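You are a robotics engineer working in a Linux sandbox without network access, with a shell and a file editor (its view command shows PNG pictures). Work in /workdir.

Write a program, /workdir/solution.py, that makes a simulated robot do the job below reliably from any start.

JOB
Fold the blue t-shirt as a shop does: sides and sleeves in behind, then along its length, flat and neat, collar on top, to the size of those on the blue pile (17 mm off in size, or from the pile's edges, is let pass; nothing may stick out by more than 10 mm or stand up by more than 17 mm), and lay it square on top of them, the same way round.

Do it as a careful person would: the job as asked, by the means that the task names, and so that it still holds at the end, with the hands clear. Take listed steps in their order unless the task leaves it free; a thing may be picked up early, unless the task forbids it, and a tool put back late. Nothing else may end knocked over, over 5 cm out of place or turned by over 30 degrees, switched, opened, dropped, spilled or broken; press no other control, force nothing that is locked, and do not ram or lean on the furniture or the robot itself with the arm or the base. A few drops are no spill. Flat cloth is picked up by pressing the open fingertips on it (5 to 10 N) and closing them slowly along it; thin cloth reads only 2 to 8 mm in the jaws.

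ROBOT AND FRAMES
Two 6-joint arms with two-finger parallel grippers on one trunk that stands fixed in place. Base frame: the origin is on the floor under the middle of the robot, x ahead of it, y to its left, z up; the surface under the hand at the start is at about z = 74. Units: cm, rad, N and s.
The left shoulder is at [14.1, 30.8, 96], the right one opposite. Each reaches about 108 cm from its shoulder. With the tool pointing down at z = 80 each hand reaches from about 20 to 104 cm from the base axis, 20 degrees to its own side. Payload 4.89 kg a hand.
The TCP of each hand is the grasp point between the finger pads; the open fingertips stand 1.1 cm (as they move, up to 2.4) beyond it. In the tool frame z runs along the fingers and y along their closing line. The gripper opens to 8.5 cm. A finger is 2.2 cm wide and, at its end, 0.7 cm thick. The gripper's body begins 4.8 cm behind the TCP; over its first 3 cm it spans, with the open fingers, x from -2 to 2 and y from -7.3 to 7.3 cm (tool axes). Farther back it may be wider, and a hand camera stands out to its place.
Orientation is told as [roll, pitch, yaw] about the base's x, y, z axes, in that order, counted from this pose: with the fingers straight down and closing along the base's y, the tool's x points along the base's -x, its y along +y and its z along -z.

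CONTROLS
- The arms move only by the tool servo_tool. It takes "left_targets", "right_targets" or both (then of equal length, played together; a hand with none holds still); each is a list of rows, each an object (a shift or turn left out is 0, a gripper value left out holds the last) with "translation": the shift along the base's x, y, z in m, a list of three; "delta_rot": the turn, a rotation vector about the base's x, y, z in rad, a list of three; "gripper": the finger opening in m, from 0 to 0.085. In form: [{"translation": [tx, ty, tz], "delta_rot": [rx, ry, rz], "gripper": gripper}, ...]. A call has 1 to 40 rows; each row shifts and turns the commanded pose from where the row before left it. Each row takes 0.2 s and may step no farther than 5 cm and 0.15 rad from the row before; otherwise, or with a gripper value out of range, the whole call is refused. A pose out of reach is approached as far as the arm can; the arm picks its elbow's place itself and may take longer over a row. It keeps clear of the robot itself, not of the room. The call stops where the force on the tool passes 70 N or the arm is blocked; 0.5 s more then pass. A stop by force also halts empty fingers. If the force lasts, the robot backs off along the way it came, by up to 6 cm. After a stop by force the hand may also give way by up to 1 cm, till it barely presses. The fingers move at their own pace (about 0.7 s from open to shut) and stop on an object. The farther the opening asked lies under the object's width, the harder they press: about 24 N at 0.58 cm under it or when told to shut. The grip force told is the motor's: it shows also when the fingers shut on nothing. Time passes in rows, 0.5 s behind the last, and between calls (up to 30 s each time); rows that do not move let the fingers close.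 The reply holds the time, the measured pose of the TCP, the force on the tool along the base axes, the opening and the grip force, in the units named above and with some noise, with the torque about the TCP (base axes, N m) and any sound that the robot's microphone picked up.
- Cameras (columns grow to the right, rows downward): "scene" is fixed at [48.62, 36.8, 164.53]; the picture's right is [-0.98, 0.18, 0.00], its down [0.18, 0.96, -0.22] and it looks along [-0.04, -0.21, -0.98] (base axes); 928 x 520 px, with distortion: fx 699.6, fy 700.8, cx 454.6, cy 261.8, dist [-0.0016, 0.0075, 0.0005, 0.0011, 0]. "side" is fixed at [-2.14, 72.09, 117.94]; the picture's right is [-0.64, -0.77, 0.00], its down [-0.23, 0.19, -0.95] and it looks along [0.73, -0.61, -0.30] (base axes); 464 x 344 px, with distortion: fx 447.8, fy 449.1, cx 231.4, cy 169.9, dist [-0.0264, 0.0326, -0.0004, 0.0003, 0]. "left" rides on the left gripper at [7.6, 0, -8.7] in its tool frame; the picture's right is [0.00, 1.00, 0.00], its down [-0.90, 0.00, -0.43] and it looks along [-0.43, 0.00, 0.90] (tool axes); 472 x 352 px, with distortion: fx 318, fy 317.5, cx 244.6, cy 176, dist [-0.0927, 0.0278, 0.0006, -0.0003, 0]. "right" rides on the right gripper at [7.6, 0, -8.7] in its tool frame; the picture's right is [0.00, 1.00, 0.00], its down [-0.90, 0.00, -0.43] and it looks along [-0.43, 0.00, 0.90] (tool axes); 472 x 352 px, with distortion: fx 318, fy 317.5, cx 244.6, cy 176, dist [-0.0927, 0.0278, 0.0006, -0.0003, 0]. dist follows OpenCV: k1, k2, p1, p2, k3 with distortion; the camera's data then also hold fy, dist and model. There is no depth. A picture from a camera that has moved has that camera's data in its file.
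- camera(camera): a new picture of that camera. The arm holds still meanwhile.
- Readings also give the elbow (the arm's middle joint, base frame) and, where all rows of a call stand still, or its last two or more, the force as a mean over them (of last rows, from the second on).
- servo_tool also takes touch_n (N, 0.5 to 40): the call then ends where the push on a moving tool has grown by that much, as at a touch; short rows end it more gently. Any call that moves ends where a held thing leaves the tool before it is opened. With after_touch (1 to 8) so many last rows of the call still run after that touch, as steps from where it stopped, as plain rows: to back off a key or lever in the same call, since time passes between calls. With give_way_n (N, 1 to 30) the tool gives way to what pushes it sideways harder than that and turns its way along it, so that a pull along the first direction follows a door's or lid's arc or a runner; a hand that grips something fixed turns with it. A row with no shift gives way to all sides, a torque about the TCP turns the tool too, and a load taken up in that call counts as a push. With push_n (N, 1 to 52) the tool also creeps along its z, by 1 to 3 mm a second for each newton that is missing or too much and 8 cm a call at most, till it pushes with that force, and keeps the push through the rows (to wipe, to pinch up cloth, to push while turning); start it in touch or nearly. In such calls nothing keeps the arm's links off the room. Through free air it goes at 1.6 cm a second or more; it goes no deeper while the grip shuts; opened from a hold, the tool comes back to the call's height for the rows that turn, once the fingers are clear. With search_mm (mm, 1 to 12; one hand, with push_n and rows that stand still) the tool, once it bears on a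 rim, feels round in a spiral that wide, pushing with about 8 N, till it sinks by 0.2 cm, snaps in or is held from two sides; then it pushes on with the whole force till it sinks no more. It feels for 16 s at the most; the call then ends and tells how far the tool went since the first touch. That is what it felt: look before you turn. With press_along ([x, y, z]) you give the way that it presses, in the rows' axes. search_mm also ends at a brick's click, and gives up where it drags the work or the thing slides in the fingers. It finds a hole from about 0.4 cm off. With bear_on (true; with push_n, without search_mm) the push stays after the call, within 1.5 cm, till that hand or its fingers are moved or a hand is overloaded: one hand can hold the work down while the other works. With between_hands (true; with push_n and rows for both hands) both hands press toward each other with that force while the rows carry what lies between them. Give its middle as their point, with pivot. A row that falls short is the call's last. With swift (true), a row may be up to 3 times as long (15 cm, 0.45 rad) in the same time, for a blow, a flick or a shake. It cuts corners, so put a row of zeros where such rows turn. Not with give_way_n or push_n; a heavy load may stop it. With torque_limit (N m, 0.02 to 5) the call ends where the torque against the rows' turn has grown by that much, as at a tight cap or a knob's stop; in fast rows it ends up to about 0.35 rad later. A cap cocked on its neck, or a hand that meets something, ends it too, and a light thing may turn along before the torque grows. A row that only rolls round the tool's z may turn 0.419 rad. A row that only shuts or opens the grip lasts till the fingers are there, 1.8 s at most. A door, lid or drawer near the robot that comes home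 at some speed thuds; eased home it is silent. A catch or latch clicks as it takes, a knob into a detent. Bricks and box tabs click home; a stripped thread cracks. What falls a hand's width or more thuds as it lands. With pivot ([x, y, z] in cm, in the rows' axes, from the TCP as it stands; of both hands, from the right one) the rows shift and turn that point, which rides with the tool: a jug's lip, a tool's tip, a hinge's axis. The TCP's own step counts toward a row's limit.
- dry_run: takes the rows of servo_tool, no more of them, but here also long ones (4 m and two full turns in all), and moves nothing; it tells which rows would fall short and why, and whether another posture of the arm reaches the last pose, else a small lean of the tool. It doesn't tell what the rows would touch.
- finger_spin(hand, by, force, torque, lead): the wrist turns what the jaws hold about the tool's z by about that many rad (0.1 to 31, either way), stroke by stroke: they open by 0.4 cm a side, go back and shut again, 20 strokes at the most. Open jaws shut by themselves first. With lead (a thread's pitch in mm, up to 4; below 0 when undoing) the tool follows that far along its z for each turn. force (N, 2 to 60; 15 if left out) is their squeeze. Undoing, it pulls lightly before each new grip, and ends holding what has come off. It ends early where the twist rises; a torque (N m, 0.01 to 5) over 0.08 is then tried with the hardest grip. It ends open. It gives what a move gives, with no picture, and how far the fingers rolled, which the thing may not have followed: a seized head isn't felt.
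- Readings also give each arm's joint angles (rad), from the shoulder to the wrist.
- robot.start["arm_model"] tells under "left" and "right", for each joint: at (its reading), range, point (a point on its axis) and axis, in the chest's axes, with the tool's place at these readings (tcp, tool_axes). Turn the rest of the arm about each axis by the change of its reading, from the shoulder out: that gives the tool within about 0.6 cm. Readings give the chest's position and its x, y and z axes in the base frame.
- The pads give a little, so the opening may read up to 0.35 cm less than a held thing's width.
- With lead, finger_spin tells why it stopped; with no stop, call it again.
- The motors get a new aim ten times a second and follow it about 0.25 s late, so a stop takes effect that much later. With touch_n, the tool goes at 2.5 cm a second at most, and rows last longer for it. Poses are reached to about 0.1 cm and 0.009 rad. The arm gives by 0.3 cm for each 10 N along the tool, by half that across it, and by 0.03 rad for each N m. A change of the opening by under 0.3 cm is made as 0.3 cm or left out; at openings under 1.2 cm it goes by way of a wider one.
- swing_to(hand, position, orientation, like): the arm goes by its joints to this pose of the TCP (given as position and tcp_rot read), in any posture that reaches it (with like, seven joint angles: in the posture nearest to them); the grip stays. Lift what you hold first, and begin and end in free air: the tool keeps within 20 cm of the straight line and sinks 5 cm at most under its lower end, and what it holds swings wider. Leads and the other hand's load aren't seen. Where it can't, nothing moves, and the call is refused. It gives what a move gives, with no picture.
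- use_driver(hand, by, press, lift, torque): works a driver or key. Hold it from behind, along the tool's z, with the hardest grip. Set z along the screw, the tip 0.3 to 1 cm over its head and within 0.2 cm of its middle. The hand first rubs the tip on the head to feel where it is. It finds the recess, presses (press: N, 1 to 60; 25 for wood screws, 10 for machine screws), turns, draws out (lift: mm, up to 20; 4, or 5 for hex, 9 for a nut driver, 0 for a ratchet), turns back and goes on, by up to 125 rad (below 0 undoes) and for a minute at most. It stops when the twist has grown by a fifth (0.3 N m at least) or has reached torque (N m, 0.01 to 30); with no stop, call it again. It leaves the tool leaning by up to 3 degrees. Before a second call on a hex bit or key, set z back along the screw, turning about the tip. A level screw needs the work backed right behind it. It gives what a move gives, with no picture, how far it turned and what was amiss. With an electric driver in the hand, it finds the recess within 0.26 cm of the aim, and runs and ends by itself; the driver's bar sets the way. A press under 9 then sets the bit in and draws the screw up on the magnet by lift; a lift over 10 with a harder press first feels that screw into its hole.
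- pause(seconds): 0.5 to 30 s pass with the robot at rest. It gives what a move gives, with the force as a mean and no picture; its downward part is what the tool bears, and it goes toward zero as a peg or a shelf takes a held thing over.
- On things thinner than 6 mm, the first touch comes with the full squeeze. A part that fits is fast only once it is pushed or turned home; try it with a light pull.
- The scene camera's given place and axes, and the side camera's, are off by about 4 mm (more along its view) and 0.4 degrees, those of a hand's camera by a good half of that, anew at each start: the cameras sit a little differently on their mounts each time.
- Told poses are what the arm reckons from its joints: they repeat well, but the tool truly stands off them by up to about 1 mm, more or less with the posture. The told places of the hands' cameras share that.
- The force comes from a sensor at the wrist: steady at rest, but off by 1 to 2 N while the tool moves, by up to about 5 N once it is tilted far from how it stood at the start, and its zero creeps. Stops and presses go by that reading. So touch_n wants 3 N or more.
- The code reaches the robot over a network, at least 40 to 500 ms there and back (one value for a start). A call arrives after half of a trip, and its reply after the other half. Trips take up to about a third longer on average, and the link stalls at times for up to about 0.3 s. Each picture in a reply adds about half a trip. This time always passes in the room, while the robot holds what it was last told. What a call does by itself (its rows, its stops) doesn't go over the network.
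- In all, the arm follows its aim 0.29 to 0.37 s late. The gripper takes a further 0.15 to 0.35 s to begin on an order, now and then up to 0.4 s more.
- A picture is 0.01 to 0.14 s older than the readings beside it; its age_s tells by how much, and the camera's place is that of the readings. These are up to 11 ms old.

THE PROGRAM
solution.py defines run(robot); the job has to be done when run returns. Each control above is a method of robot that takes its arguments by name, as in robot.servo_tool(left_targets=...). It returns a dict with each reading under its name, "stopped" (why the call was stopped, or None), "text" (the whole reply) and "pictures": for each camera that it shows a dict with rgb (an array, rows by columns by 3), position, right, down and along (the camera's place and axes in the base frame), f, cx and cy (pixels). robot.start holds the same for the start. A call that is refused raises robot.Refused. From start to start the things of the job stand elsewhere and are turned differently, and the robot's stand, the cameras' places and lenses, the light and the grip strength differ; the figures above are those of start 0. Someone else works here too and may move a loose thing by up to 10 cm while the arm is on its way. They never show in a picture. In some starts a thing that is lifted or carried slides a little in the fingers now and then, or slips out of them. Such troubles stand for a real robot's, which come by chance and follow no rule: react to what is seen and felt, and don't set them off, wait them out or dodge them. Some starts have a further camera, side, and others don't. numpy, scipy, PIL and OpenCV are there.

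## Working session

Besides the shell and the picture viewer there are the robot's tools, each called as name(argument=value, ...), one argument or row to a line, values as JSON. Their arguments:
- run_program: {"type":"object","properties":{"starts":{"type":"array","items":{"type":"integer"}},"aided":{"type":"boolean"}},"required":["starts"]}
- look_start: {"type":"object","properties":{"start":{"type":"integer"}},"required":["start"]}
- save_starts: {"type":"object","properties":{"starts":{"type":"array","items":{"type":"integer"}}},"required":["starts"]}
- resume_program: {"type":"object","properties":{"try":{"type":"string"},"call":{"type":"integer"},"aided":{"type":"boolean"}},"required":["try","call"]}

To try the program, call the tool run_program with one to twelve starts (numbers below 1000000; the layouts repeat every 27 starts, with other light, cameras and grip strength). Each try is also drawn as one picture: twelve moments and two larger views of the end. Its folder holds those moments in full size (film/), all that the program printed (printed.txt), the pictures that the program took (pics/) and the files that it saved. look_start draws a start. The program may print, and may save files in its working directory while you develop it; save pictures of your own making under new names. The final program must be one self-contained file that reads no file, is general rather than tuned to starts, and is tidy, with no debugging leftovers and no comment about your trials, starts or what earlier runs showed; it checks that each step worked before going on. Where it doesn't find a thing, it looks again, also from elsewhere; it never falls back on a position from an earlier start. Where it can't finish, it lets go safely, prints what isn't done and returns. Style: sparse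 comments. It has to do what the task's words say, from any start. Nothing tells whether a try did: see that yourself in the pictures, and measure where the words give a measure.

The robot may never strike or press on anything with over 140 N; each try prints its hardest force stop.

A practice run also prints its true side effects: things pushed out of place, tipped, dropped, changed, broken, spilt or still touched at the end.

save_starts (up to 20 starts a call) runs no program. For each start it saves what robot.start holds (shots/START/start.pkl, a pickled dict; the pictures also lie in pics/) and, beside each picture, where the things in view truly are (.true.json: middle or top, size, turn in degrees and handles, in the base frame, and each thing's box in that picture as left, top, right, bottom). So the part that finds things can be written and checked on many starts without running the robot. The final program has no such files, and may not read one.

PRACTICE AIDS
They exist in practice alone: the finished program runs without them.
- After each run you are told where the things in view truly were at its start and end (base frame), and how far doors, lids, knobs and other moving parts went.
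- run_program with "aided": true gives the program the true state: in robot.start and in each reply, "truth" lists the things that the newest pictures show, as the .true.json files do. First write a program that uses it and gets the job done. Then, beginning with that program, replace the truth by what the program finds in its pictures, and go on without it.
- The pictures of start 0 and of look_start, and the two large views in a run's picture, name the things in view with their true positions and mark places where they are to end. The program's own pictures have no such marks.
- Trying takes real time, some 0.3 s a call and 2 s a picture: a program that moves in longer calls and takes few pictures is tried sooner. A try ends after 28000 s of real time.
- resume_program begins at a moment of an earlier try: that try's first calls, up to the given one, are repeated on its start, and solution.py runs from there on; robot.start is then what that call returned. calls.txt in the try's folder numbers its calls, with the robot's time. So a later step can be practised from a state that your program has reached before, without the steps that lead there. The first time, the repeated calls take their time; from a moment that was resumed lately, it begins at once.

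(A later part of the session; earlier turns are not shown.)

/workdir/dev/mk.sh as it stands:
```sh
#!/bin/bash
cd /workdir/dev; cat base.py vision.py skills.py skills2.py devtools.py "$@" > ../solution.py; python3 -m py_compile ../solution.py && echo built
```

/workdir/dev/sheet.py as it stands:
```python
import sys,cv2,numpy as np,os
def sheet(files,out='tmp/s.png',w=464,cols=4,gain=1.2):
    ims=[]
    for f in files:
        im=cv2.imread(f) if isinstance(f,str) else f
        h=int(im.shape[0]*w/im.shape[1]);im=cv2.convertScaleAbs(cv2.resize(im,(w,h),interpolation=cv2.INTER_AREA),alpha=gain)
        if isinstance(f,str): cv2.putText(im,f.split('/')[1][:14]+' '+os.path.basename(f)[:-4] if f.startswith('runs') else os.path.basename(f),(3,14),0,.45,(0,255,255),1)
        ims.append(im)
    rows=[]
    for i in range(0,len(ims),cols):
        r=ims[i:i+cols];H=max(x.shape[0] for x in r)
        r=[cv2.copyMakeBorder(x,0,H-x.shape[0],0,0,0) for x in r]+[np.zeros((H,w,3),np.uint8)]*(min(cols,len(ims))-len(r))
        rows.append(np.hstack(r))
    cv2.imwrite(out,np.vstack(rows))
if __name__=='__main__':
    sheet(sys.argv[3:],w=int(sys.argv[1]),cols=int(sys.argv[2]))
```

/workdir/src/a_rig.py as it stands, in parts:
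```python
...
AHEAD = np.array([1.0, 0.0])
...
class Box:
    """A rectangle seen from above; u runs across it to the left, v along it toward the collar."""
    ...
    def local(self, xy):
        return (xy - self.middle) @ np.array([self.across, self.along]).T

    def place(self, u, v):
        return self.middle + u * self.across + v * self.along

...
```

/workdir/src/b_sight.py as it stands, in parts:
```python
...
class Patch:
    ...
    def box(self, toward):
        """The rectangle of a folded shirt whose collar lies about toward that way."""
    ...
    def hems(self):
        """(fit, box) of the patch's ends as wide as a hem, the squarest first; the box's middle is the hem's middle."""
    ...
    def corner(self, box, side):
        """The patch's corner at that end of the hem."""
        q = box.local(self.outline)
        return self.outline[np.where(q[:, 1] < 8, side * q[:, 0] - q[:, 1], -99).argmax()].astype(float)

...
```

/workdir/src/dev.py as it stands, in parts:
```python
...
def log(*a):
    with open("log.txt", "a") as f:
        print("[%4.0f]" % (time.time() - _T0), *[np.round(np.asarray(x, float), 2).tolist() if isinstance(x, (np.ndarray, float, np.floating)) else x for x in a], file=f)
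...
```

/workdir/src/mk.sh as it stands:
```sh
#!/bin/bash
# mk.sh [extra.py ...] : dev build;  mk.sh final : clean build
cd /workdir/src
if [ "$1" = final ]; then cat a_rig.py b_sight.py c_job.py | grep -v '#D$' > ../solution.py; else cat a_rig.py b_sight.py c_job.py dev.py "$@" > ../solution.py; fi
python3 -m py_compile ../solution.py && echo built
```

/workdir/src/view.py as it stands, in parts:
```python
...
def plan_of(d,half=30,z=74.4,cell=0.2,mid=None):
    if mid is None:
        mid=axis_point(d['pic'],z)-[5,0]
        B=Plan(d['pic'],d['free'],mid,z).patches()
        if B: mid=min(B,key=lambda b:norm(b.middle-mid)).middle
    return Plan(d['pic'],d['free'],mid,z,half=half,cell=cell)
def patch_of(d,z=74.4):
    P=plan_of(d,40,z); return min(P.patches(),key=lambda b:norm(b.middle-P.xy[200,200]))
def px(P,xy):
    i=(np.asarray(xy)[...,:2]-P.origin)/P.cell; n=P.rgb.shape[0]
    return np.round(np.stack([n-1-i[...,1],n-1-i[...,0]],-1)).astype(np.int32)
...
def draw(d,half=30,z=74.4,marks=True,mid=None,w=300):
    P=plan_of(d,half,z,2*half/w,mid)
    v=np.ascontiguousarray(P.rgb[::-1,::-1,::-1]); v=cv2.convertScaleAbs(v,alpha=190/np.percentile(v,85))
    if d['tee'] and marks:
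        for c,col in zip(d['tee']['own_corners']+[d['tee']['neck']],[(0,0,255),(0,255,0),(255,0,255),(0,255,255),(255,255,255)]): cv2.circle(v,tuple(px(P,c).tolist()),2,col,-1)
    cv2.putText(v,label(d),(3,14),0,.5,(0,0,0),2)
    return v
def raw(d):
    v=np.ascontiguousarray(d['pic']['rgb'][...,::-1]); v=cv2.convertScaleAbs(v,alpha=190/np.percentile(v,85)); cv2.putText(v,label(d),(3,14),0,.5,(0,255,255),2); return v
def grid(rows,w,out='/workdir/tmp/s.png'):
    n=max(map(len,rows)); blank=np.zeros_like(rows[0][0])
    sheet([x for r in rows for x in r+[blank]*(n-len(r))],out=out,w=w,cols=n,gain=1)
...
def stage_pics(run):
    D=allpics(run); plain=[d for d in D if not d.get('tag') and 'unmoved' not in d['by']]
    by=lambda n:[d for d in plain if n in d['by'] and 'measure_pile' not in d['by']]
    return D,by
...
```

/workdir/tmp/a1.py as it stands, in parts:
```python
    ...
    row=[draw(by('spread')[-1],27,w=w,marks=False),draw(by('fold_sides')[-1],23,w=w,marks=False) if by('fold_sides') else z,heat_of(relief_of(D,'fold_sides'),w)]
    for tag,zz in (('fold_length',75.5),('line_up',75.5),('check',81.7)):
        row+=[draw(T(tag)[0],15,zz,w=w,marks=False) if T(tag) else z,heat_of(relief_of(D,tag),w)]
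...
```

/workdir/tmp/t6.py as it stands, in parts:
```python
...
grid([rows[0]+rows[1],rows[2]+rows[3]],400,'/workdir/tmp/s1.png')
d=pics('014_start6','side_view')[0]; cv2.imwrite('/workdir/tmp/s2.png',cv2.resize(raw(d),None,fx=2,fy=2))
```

```bash
cd /workdir; grep " pic \|t=" runs/015_start0/log.txt | sed -n 20,38p | cut -c1-190; cat > tmp/t11.py <<'E'
import sys,re; sys.path.insert(0,'/workdir/src')
from view import *
rows=[]
for s in (11,13,2,4,23,3,25,0):
    D,by=stage_pics(f'015_start{s}'); T=[d for d in D if d.get('tag')=='fold_sides']
    L=open(f'/workdir/runs/015_start{s}/log.txt').read().split('\n'); i=[k for k,l in enumerate(L) if ' strip ' in l][0]
    j=[k for k in range(i,len(L)) if ' changed ' in L[k]][0]; print(s,L[j+1][7:200],'\n   ',L[j+2][7:200])
    pos=[np.array(eval(x)) for x in re.findall(r"\('[lr]', (\[[^\]]*\])",L[j+1])]
    mid=np.mean(pos,0)[:2]-[4,0]; d=T[0]; P=plan_of(d,12,74.8,24/400,mid); v=draw(d,12,74.8,False,mid,400)
    for p in pos: cv2.rectangle(v,tuple(px(P,p[:2]+[2,1.1]).tolist()),tuple(px(P,p[:2]-[2,1.1]).tolist()),(0,0,255),1)
    rows.append(v)
grid([rows[:4],rows[4:]],400,'/workdir/tmp/s1.png')
E
python3 tmp/t11.py
```

```text
[ 489] #20 t=41.8 n=2  ('l', [78.94, 14.39, 83.0], 3.51, [1.2, -0.9, 0.3]) ('r', [78.93, -14.38, 82.96], 3.48, [0.2, -0.1, 1.6])
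[ 493] #21 t=45.5 n=14  ('l', [54.63, 4.28, 127.89], 8.51, [0.9, 0.0, 0.0]) ('r', [42.05, -47.98, 112.07], 8.51, [0.4, 0.0, -0.5])
[ 496] #22 pic left ([61.6, 1.3, 74.6], 76.9)
[ 500] #23 t=48.9 n=12  ('l', [36.72, 3.58, 82.24], 3.96, [-0.2, -0.3, -0.1]) ('r', [48.05, -19.08, 82.18], 4.03, [0.2, 0.2, -0.4])
[ 501] #24 pic left ([61.6, 1.3, 74.6], 76.9)
[ 509] #25 t=50.3 n=3  ('l', [36.73, 3.44, 76.57], 3.96, [-0.3, 0.0, 0.0]) ('r', [48.02, -19.18, 76.55], 4.03, [-0.7, 0.0, 0.7])
[ 585] #26 t=54.7 n=7  ('l', [36.76, 3.39, 76.63], 0.15, [0.2, 0.2, 2.4]) ('r', [47.97, -19.13, 76.64], 0.3, [0.2, 0.2, 1.7])
[ 641] #27 t=57.5 n=10  ('l', [51.99, 12.61, 117.9], 0.15, [-0.6, -0.2, -0.5]) ('r', [52.1, -12.58, 117.91], 0.3, [0.0, -0.2, -1.0])
[ 690] #28 t=60.3 n=33 {'touch_n': 3.5} ('l', [52.05, 15.46, 117.88], 0.15, [0.0, -3.0, -0.2]) ('r', [52.04, -15.48, 117.93], 0.3, [-0.9, 2.6, -0.5]) stopped in row 11 (right hand): the forc
[ 843] #29 t=67.7 n=33  ('l', [35.94, 15.13, 76.95], 0.15, [-2.0, -0.8, -0.6]) ('r', [36.02, -15.08, 77.0], 0.3, [-0.6, 1.5, -2.6])
[ 924] #30 t=71.7 n=14  ('l', [32.03, 15.1, 83.0], 2.96, [-0.7, -0.4, 0.2]) ('r', [32.0, -15.1, 82.91], 2.96, [0.0, 0.0, -0.8])
[ 966] #31 t=75.6 n=14  ('l', [54.57, 4.45, 127.87], 8.51, [0.7, -0.5, 0.0]) ('r', [42.01, -47.98, 112.1], 8.51, [0.3, -0.3, -0.1])
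[ 968] #32 pic left ([50.5, 4.5, 74.4], 76.2)
[ 971] #33 t=77.8 n=2  ('l', [50.02, 6.97, 131.67], 8.51, [0.8, -0.5, -0.4]) ('r', [41.99, -44.23, 112.01], 8.51, [-0.3, -0.3, -0.2])
[ 972] #34 pic left ([50.5, 4.5, 74.4], 76.2)
[ 978] #35 t=82.5 n=17  ('l', [57.78, 24.12, 82.4], 2.81, [0.1, -0.4, -0.3]) ('r', [28.32, 18.51, 82.32], 2.81, [0.1, -0.2, 0.2])
[ 981] #36 pic right ([50.5, 4.5, 74.4], 76.2)
[ 996] #37 t=83.9 n=3  ('r', [28.38, 18.46, 76.59], 2.81, [0.2, -0.2, 0.6]) ('l', [57.88, 24.03, 76.75], 2.81, [-1.9, 0.0, 5.7])
[1047] #38 t=86.0 n=7  ('r', [28.48, 17.25, 76.6], 0.3, [0.0, 0.6, 2.9]) ('l', [57.95, 22.86, 76.8], 0.3, [-0.3, 1.3, 5.1])
11 #60 t=150.5 n=3  ('l', [80.14, 10.49, 76.77], 4.07, [-0.4, -0.3, 1.7]) ('r', [80.57, -3.88, 76.8], 4.0, [0.2, -0.9, 1.4]) 
    #61 t=153.4 n=7  ('l', [78.28, 10.41, 76.86], 0.29, [0.5, -0.4, 3.9]) ('r', [78.71, -3.99, 76.89], 0.0, [-0.2, -1.0, 3.8])
13 #63 t=142.8 n=3  ('l', [92.48, 2.58, 76.98], 3.97, [0.7, -0.3, 0.8]) ('r', [94.74, -13.43, 76.93], 4.03, [-0.2, -0.9, -0.4]) 
    #64 t=145.2 n=7  ('l', [90.61, 2.55, 77.03], 0.19, [1.4, -0.1, 0.6]) ('r', [92.87, -13.69, 76.91], 0.0, [-0.3, -0.7, -0.9])
2 #63 t=137.2 n=3  ('l', [97.89, 7.53, 77.54], 4.0, [-1.1, -0.3, 1.9]) ('r', [96.18, -8.93, 77.39], 4.04, [-0.6, -0.2, 0.8]) 
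    #64 t=139.2 n=7  ('l', [96.03, 7.62, 77.1], 0.2, [0.8, -0.7, 3.4]) ('r', [94.35, -8.92, 77.07], 0.0, [0.1, -0.4, 0.8])
4 #61 t=161.0 n=3  ('l', [83.6, 8.74, 76.75], 4.09, [0.2, 0.0, 2.7]) ('r', [83.64, -5.86, 76.8], 4.03, [0.2, -0.6, 0.9]) 
    #62 t=163.3 n=7  ('l', [81.74, 8.56, 76.9], 0.36, [0.9, -0.1, 3.2]) ('r', [81.83, -6.0, 76.81], 0.33, [1.2, -0.4, 2.9])
23 #62 t=151.4 n=3  ('l', [83.82, 8.97, 76.75], 4.03, [0.3, -0.6, 2.2]) ('r', [83.63, -6.05, 76.71], 3.99, [1.1, 1.1, 2.1]) 
    #63 t=153.8 n=7  ('l', [82.01, 8.86, 76.91], 0.33, [1.7, -0.9, 3.7]) ('r', [81.8, -6.1, 76.88], 0.2, [0.4, 0.1, 2.1])
3 #65 t=137.0 n=3  ('l', [76.0, 10.23, 76.73], 4.05, [0.4, -0.8, 1.2]) ('r', [75.75, -5.06, 76.76], 4.08, [0.5, 0.3, 1.4]) 
    #66 t=139.0 n=7  ('l', [74.12, 10.14, 76.81], 0.27, [0.9, -0.1, 4.7]) ('r', [74.03, -5.07, 76.85], 0.27, [1.1, 0.9, 4.1])
25 #63 t=143.0 n=3  ('l', [76.14, 5.42, 76.81], 3.96, [0.3, 0.8, 2.0]) ('r', [74.35, -9.21, 76.8], 4.04, [0.0, 0.4, 2.2]) 
    #64 t=145.2 n=7  ('l', [74.35, 5.32, 76.96], 0.28, [1.0, 0.7, 4.6]) ('r', [72.51, -9.22, 76.91], 0.32, [0.8, 0.5, 3.2])
0 #66 t=133.4 n=3  ('l', [67.44, 13.07, 76.75], 4.03, [-0.3, 0.5, 2.4]) ('r', [67.79, -2.24, 76.76], 4.0, [0.1, -0.1, 1.2]) 
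    #67 t=135.6 n=7  ('l', [65.55, 12.85, 76.99], 0.41, [0.5, -0.1, 4.8]) ('r', [66.05, -2.34, 76.88], 0.37, [1.2, -0.3, 3.2])
```

View /workdir/tmp/s1.png

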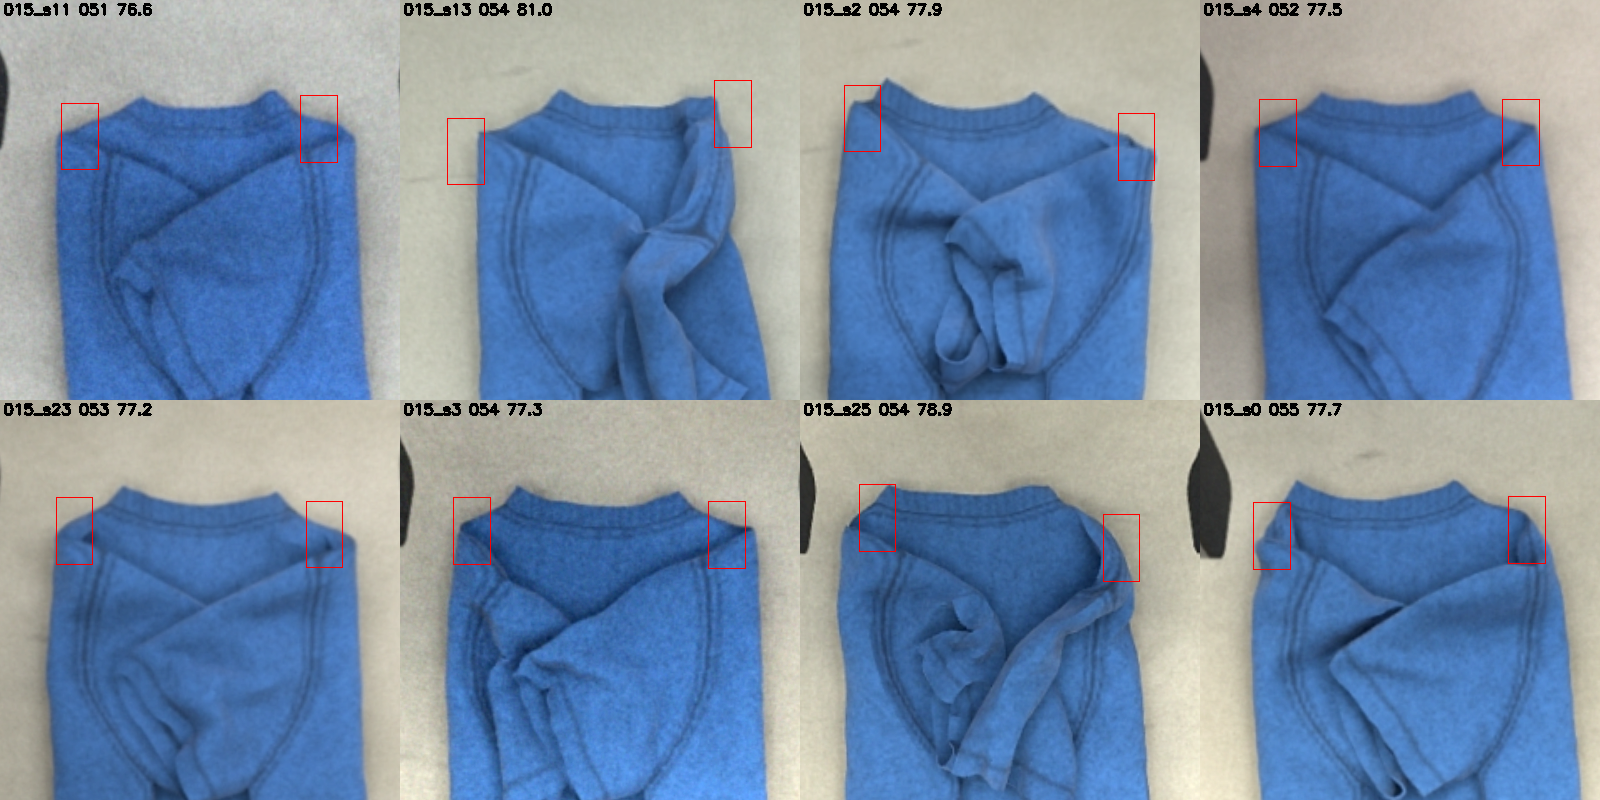

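```bash
cd /workdir; cat > tmp/t12.py <<'E'
import sys,re; sys.path.insert(0,'/workdir/src')
from view import *
np.set_printoptions(precision=1,suppress=True,linewidth=200)
for s in (4,0,3,6,9,13,2,8,25,23):
    D,by=stage_pics(f'015_start{s}'); T=lambda tag:[d for d in D if d.get('tag')==tag][0]
    d=by('fold_sides')[-1]; p=patch_of(d); b=p.box(AHEAD); b=Box(b.place(0,b.length/2),b.along); 
    o=b.local(np.array(d['tee']['own_corners'])[:,:2]); out=[(o[2:]*[-1,1]).ravel()]
    for tag,z in (('fold_length',75.5),('line_up',75.5),('check',81.7)):
        d=T(tag); p=patch_of(d,z); b=p.box(p.middle-p.motif); b=Box(b.place(0,b.length/2),b.along)
        o=b.local(np.array(d['tee']['own_corners'])[:,:2]); out.append(o[2:].ravel())
        if tag!='line_up': out.append(o[:2].ravel())
    print(s,'sleeves strip',out[0],'L1',out[1],'pile',out[4],'| hem L1',out[2],'pile',out[5])
E
python3 tmp/t12.py
```

```text
4 sleeves strip [  5.4  -9.8  -4.  -12.5] L1 [  5.4  -9.1   5.6 -14. ] pile [  5.8  -8.6   6.4 -13.4] | hem L1 [ 3.7 -3.1 -4.2 -4.2] pile [ 3.1 -3.  -6.5 -4.5]
0 sleeves strip [-3.7 -9.9 -4.  -9.7] L1 [ -5.8  -9.8   2.1 -13.9] pile [ -6.8 -10.    2.2 -13. ] | hem L1 [ 2.8 -2.5 -4.1 -2.6] pile [ 2.1 -1.8 -5.7 -3.1]
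3 sleeves strip [ -0.2 -14.9  -4.7 -10. ] L1 [ -1.5 -13.8   4.5 -11.2] pile [ -2.4 -13.8   4.9 -11. ] | hem L1 [ 1.7 -3.7 -3.7 -4.4] pile [ 2.2 -3.8 -5.1 -4.2]
6 sleeves strip [ -3.4 -11.5  -2.5 -11.4] L1 [ -4.7 -13.6   3.1  -9.4] pile [ -6.2 -13.5   3.2 -10.3] | hem L1 [ 3.3 -1.7 -3.8 -2.5] pile [  3.3  -3.4 -10.   -1.9]
9 sleeves strip [-0.7 -8.1 -3.3 -9.8] L1 [ -5.1 -11.2   6.1 -10.1] pile [ -6.8 -11.3   6.6  -9.2] | hem L1 [ 4.9 -4.1 -3.  -4.7] pile [ 6.2 -3.2 -6.2 -5. ]
13 sleeves strip [  4.8  -9.    3.9 -20.6] L1 [  4.   -7.8   1.7 -18.2] pile [  3.2  -8.1   1.3 -17.9] | hem L1 [ 2.6 -1.8 -2.2 -2.4] pile [ 2.6 -2.1 -4.5 -2.4]
2 sleeves strip [  0.3 -12.5  -2.2  -9.4] L1 [ -2.7 -12.6   7.4 -11.4] pile [ -3.9 -13.3   7.3 -11.5] | hem L1 [ 2.2 -1.5 -4.  -0.5] pile [ 0.8 -2.6 -5.8 -1.2]
8 sleeves strip [-5.8 -9.2 -0.3 -8.6] L1 [ -7.1 -18.1   7.9 -16.2] pile [ -8.1 -17.7   7.9 -15.3] | hem L1 [ 3.9 -3.3 -4.6 -2.2] pile [ 5.2 -2.4 -7.  -2.7]
25 sleeves strip [ -4.2  -9.9  -1.  -16.6] L1 [ -5.9 -12.7   2.4 -13. ] pile [ -7.6 -12.4   1.8 -12.3] | hem L1 [ 2.7 -3.4 -2.8 -4. ] pile [ 1.9 -3.3 -5.  -3.5]
23 sleeves strip [  4.4 -10.6  -3.9 -10.7] L1 [  1.6 -11.7   2.  -16.7] pile [  0.6 -10.9   1.1 -16.4] | hem L1 [ 3.1 -0.6 -4.2 -1.8] pile [ 2.4 -1.1 -7.2 -1.6]
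```

```bash
cd /workdir; cat > tmp/t13.py <<'E'
import sys,re; sys.path.insert(0,'/workdir/src')
from view import *
rows=[]
for s in (15,8,4,11,13,23):
    D,by=stage_pics(f'015_start{s}'); d=by('spread')[1]; p=patch_of(d); P=plan_of(d,28,74.4,56/320); v=draw(d,28,w=320)
    for (fit,b),col in zip(p.hems(),((0,0,255),(0,255,0),(255,0,255))):
        a,c=p.corner(b,1),p.corner(b,-1); cv2.line(v,tuple(px(P,a).tolist()),tuple(px(P,c).tolist()),col,1); cv2.putText(v,'%.2f'%fit,tuple(px(P,b.middle).tolist()),0,.4,col,1)
    rows.append(v)
grid([rows],320,'/workdir/tmp/s1.png')
R=[]
for s in (4,0,3,6,13,2,25,23):
    D,by=stage_pics(f'015_start{s}'); T=[d for d in D if d.get('tag')=='check']; R.append(raw(T[-1]))
grid([R[:4],R[4:]],472,'/workdir/tmp/s2.png')
E
python3 tmp/t13.py
```

```text
(no output)
```

View /workdir/tmp/s1.png

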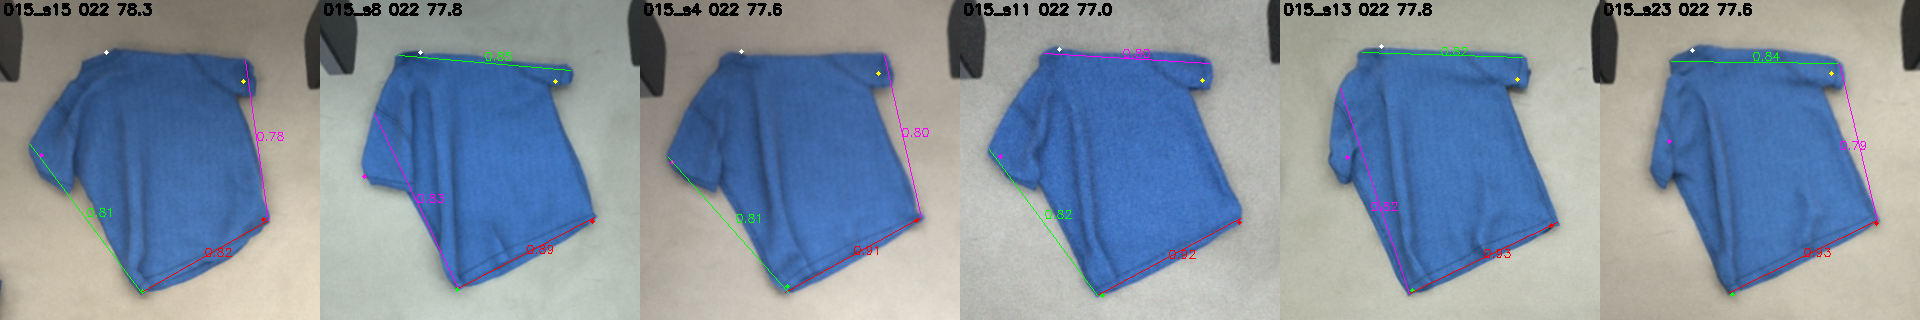

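View /workdir/runs/015_start25/film.png

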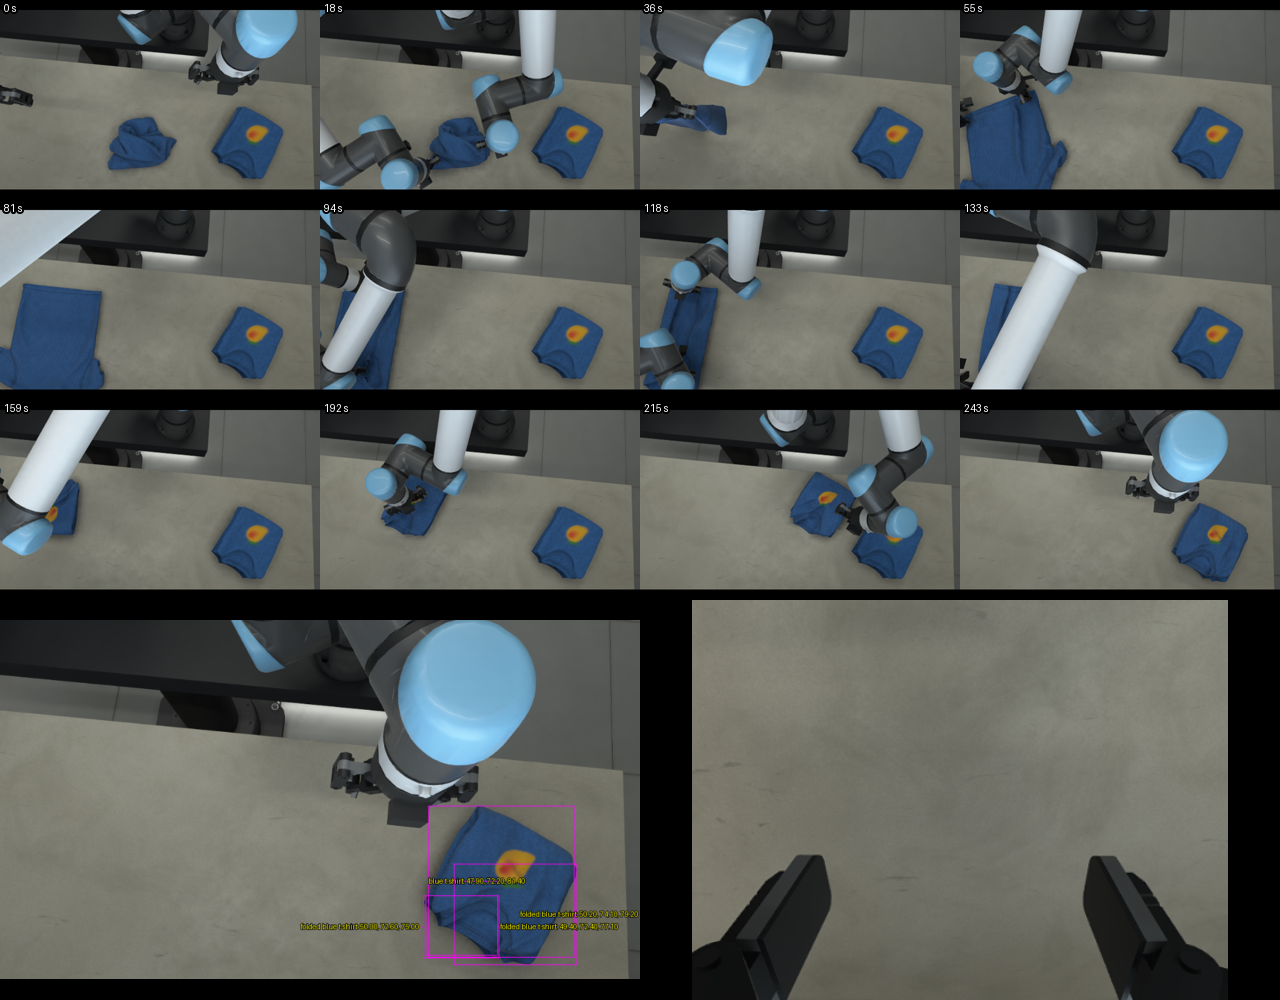

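```bash
cd /workdir; wc -l src/*.py src/mk.sh; cat src/a_rig.py
```

```text
  303 src/a_rig.py
  164 src/b_sight.py
  501 src/c_job.py
   78 src/dev.py
  103 src/mock.py
   34 src/stereo.py
   26 src/v1.py
   75 src/view.py
    5 src/mk.sh
 1289 total
"""Spreads a crumpled t-shirt, folds it as a shop does and lays it on the pile. Lengths are in cm."""
import itertools

import cv2
import numpy as np
from scipy import ndimage as ndi
from scipy.spatial.transform import Rotation as Rot

HANDS = ("left", "right")
SIDE = {"left": 1, "right": -1}
TABLE = 74.0
FREE_DEPTH = 68.0
OPEN = 8.5
UP = np.array([0.0, 0.0, 1.0])
AHEAD = np.array([1.0, 0.0])
DOWN = np.diag([-1.0, 1.0, -1.0])
CAMERA_AT = np.array([7.6, 0.0, -8.7])
CAMERA_AXES = np.array([[0, -0.902, -0.431], [1, 0, 0], [0, -0.431, 0.902]])
STILL = {"translation": [0.0, 0.0, 1e-5]}


class Trouble(Exception):
    pass


def norm(v):
    return np.linalg.norm(v, axis=-1)


def unit(v):
    v = np.asarray(v, float)
    return v / (norm(v) + 1e-12)


def perp(v):
    return np.array([-v[1], v[0]])


def heading(angle):
    return np.array([np.cos(angle), np.sin(angle)])


def bearing(v):
    return np.arctan2(v[1], v[0])


def wrap(angle):
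    return (angle + np.pi) % (2 * np.pi) - np.pi


def at(xy, z):
    return np.array([xy[0], xy[1], z], float)


def cross(a, b):
    return np.array([a[1] * b[2] - a[2] * b[1], a[2] * b[0] - a[0] * b[2], a[0] * b[1] - a[1] * b[0]])


def spin(axis, angle):
    return cv2.Rodrigues(unit(axis) * angle)[0]


def turn_between(R, S):
    return Rot.from_matrix(S @ R.T).as_rotvec()


def pointing(along, yaw=0.0):
    """The tool turned by yaw about the vertical, then leant the shortest way to point along."""
    along = unit(along)
    return spin(cross(-UP, along), np.arccos(np.clip(-along[2], -1, 1))) @ spin(UP, yaw) @ DOWN


def yaw_of(R):
    return bearing((DOWN @ pointing(R[:, 2]).T @ R)[:, 1]) - np.pi / 2


def tip_length(opening):
    return np.sqrt(5.75 ** 2 - (opening / 2 - 0.55) ** 2) - 3.3


def tip_pose(tip, R, opening=0.0):
    """The pose that sets the point between the fingertips on tip."""
    return tip - tip_length(opening) * R[:, 2], R


def footing(xy, R, opening=0.0):
    """The pose in which the fingertips stand on the table on either side of xy."""
    return tip_pose(at(xy, TABLE + 1.1 * abs(R[2, 0]) + (opening / 2 + 0.7) * abs(R[2, 1])), R, opening)


class Box:
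    """A rectangle seen from above; u runs across it to the left, v along it toward the collar."""

    def __init__(self, middle, along, width=0.0, length=0.0, top=TABLE):
        self.middle, self.along, self.across = np.asarray(middle, float), unit(along), perp(unit(along))
        self.width, self.length, self.top = width, length, top

    def local(self, xy):
        return (xy - self.middle) @ np.array([self.across, self.along]).T

    def place(self, u, v):
        return self.middle + u * self.across + v * self.along

    def turned(self, quarters):
        """The same rectangle with its axes turned to the right by no or one quarter turn."""
        return Box(self.middle, -self.across, self.length, self.width, self.top) if quarters else self

    def corners(self, margin=0.0):
        return np.array([self.place(u * (self.width / 2 + margin), v * (self.length / 2 + margin))
                         for u, v in ((1, 1), (1, -1), (-1, -1), (-1, 1))])

    def distance(self, points):
        outside = np.column_stack([abs(self.local(points[:, :2])), points[:, 2]])
        return norm(np.maximum(outside - [self.width / 2, self.length / 2, self.top], 0))


class Arm:
    """Closed-form model of one arm with its elbow up, for reach and clearance."""

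    BALLS = ((7.0, 8), (5.0, 8), (5.5, 3), (5.0, 3), (4.8, 5), (2.4, 3), (2.8, 2), (1.6, 2))
    RADII = np.concatenate([np.full(n, radius) for radius, n in BALLS])
    ROD = np.concatenate([np.full(n, i) for i, (_, n) in enumerate(BALLS)])
    SHARE = np.concatenate([np.linspace(0, 1, n) for _, n in BALLS])[:, None]
    HAND = np.array([[0, -3.8, -5.8], [0, 3.8, -5.8], [5, 0, -11], [8.3, 0, -10.3], [0, -1.5, 0], [0, 1.5, 0]])

    def __init__(self, hand, start):
        model = start["arm_model"][hand]
        point = np.array(model["point"]) + start["chest position"]
        across = unit(model["axis"][1])
        self.base = point[0]
        self.upper, self.fore = norm(cross(point[3] - point[1], across)), norm(cross(point[4] - point[3], across))
        self.offset = (point[5] - point[0]) @ across
        self.link = abs((point[6] - point[5]) @ unit(model["axis"][5]))
        self.tool = abs((np.array(model["tcp"]) + start["chest position"] - point[5]) @ unit(model["axis"][6]))

    def swing(self, p, R):
        d = (p - self.tool * R[:, 2] - self.base)[:2]
        return bearing(d) - np.arcsin(self.offset / max(norm(d), 28))

    def yaw(self, p, R):
        """The tool's yaw, counted so that it doesn't pass the last joint's stop."""
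        swing = self.swing(p, R)
        return swing + wrap(yaw_of(R) - swing)

    def balls(self, p, R):
        """Balls (x, y, z, radius) that fill the arm at this pose, or None if it is out of reach."""
        wrist = p - self.tool * R[:, 2]
        out = at(heading(self.swing(p, R)), 0)
        across = cross(UP, out)
        link = cross(R[:, 2], across)
        if norm((wrist - self.base)[:2]) < 28 or norm(link) < 0.4 or R[:, 0] @ unit(link) > 0.98:
            return None
        bend, inner = wrist - self.link * unit(link), self.offset * across
        fore = bend - inner
        run, rise = (fore - self.base) @ out, (fore - self.base)[2]
        span = np.hypot(run, rise)
        if not 20 < span < self.upper + self.fore - 1.0:
            return None
        lift = np.arctan2(rise, run) + np.arccos(
            (self.upper ** 2 + span ** 2 - self.fore ** 2) / (2 * self.upper * span))
        elbow = self.base + self.upper * (out * np.cos(lift) + UP * np.sin(lift))
        rods = np.vstack([self.base + inner, elbow + inner, elbow, fore, fore, bend, bend, wrist + 2 * unit(link),
                          wrist - 2 * R[:, 2], p - 9 * R[:, 2], p + self.HAND @ R.T]).reshape(-1, 2, 3)[self.ROD]
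        return np.column_stack([rods[:, 0] + self.SHARE * (rods[:, 1] - rods[:, 0]), self.RADII])


def gap(a, b):
    return (norm(a[:, None, :3] - b[None, :, :3]) - a[:, None, 3] - b[None, :, 3]).min()


class Rig:
    """Moves the two arms along ways, which are lists of poses (position, rotation)."""

    def __init__(self, robot):
        self.robot = robot
        self.last = robot.start
        self.arm = {hand: Arm(hand, robot.start) for hand in HANDS}
        self.wall = np.inf
        self.pile = None

    def pose(self, hand):
        R = Rot.from_euler("xyz", self.last[hand + "_tcp_rot"]).as_matrix() @ DOWN
        return np.array(self.last[hand + "_position"], float), R

    def push(self, hand):
        return self.last[hand + "_contact_force"][2]

    def holds(self, hand):
        return 0.08 < self.last[hand + "_opening"] < 2.5

    def picture(self, hand):
        return self.robot.camera(camera=hand)["pictures"][hand]

    def servo(self, rows, **options):
        self.last = self.robot.servo_tool(**{hand + "_targets": r for hand, r in rows.items()}, **options)

    def balls(self, hand, pose):
        """The arm's balls at a pose that it reaches without touching table, wall or pile, else None."""
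        b = self.arm[hand].balls(*pose)
        if b is None or (b[:, 0] + b[:, 3]).max() > self.wall or (b[8:-2, 2] - b[8:-2, 3]).min() < TABLE + 0.5:
            return None
        return b if self.pile is None or (self.pile.distance(b) - b[:, 3]).min() > 0.5 else None

    def reaching(self, hand, p, R):
        """The pose at p, leant from R just as far as the arm needs to get there."""
        axis = cross(at(p - self.arm[hand].base, 0), UP)
        for lean in sorted(np.arange(-20, 28) * 0.04, key=abs):
            pose = p, spin(axis, lean) @ R
            if self.balls(hand, pose) is not None:
                return pose
        return p, R

    def steps(self, ways, speed):
        """Cuts the ways into steps of one row each, the hands in time with each other."""
        steps = {hand: [self.pose(hand)] for hand in ways}
        for i in range(max(map(len, ways.values()))):
            legs = {hand: (steps[hand][-1], way[min(i, len(way) - 1)]) for hand, way in ways.items()}
            yaws = {hand: [self.arm[hand].yaw(*pose) for pose in leg] for hand, leg in legs.items()}
            n = np.ceil(max(max(norm(q - p) / speed, np.hypot(np.ptp(yaws[hand]), norm(S[:, 2] - R[:, 2])) / 0.135, 0.1)
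                            for hand, ((p, R), (q, S)) in legs.items()))
            for k in itertools.count(1):
                share, behind = min(k / n, 1), 0
                for hand, ((p, R), (q, S)) in legs.items():
                    aim = pointing(R[:, 2] + share * (S[:, 2] - R[:, 2]), np.interp(share, (0, 1), yaws[hand]))
                    place, aim = self.reaching(hand, p + share * (q - p), aim)
                    turn = turn_between(steps[hand][-1][1], aim)
                    steps[hand].append((place, spin(turn, min(norm(turn), 0.148)) @ steps[hand][-1][1]))
                    behind = max(behind, norm(turn))
                if share == 1 and behind <= 0.148:
                    break
        return steps

    def follow(self, steps, grip=None, **options):
        """Plays the steps and tells whether the hands got to their ends."""
        rows = {hand: [{"translation": ((q - p) / 100).tolist(), "delta_rot": turn_between(R, S).tolist()}
                       for (p, R), (q, S) in zip(way, way[1:])] for hand, way in steps.items()}
        if grip is not None:
            for hand in rows:
                rows[hand][0]["gripper"] = grip / 100
        for i in range(0, max(map(len, rows.values())), 40):
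            self.servo({hand: r[i:i + 40] for hand, r in rows.items()}, **options)
            ends = {hand: way[min(i + 40, len(way) - 1)][0] for hand, way in steps.items()}
            if self.last["stopped"] or any(norm((self.pose(hand)[0] - p) * [1, 1, 0.5]) > 1.5 for hand, p in ends.items()):
                return False
        return True

    def move(self, ways, speed=4.8, **options):
        return self.follow(self.steps(ways, speed), **options)

    def clearance(self, steps):
        least = np.inf
        for poses in zip(*steps.values()):
            balls = [self.balls(hand, pose) for hand, pose in zip(steps, poses)]
            least = min(least, -1.0 if any(b is None for b in balls) else gap(*balls))
        return least

    def home(self, hand, y=0.0):
        """A pose well to the hand's own side of y."""
        return np.array([42.0, SIDE[hand] * np.clip(SIDE[hand] * y + 48, 42, 100), TABLE + 38]), DOWN

    def travel(self, goals, grip=None):
        """Takes empty hands to these poses, over all that is on the table and past each other."""
        def over(poses):
            return {hand: (at(p, max(p[2], TABLE + 14.5)), R) for hand, (p, R) in poses.items()}

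        def differ(a, b):
            return any(norm(a[hand][0] - b[hand][0]) > 0.3 or norm(a[hand][1] - b[hand][1]).max() > 0.03 for hand in a)

        for _ in range(3):
            now = {hand: self.pose(hand) for hand in HANDS}
            first, last = over(now), over({**now, **goals})
            homes = {hand: self.home(hand) for hand in HANDS}
            detours = [[], [{**first, "left": last["left"]}], [{**first, "right": last["right"]}], [homes]]
            best = -np.inf, None
            for detour in detours:
                stops = [now, first, *detour, last, {**last, **goals}]
                stops = [b for a, b in zip(stops, stops[1:]) if differ(a, b)] or stops[-1:]
                steps = self.steps({hand: [stop[hand] for stop in stops] for hand in HANDS}, 4.8)
                best = max(best, (self.clearance(steps), steps), key=lambda option: option[0])
                if best[0] > 1:
                    break
            if self.follow(best[1], grip=grip):
                return
        raise Trouble("the arms can't get to their place")

    def choose(self, jobs):
        """Shares one or two jobs, each a list of (cost, way), between the hands: the cheapest ways that are free."""
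        def free(hand, job):
            found = []
            for cost, way in sorted(job, key=lambda option: option[0]):
                balls = list(itertools.takewhile(lambda b: b is not None, (self.balls(hand, pose) for pose in way)))
                if len(balls) == len(way):
                    found.append((cost - 0.004 * SIDE[hand] * way[0][0][1], way, balls))
                if len(found) == (1 if len(jobs) == 1 else 20):
                    break
            return found

        options = [(order, combo) for order in itertools.permutations(HANDS, len(jobs))
                   for combo in itertools.product(*map(free, order, jobs))]
        for order, combo in sorted(options, key=lambda option: sum(o[0] for o in option[1])):
            if len(combo) == 1 or min(map(gap, combo[0][2], combo[1][2])) > 1.0:
                return {hand: o[1] for hand, o in zip(order, combo)}
        return None
```

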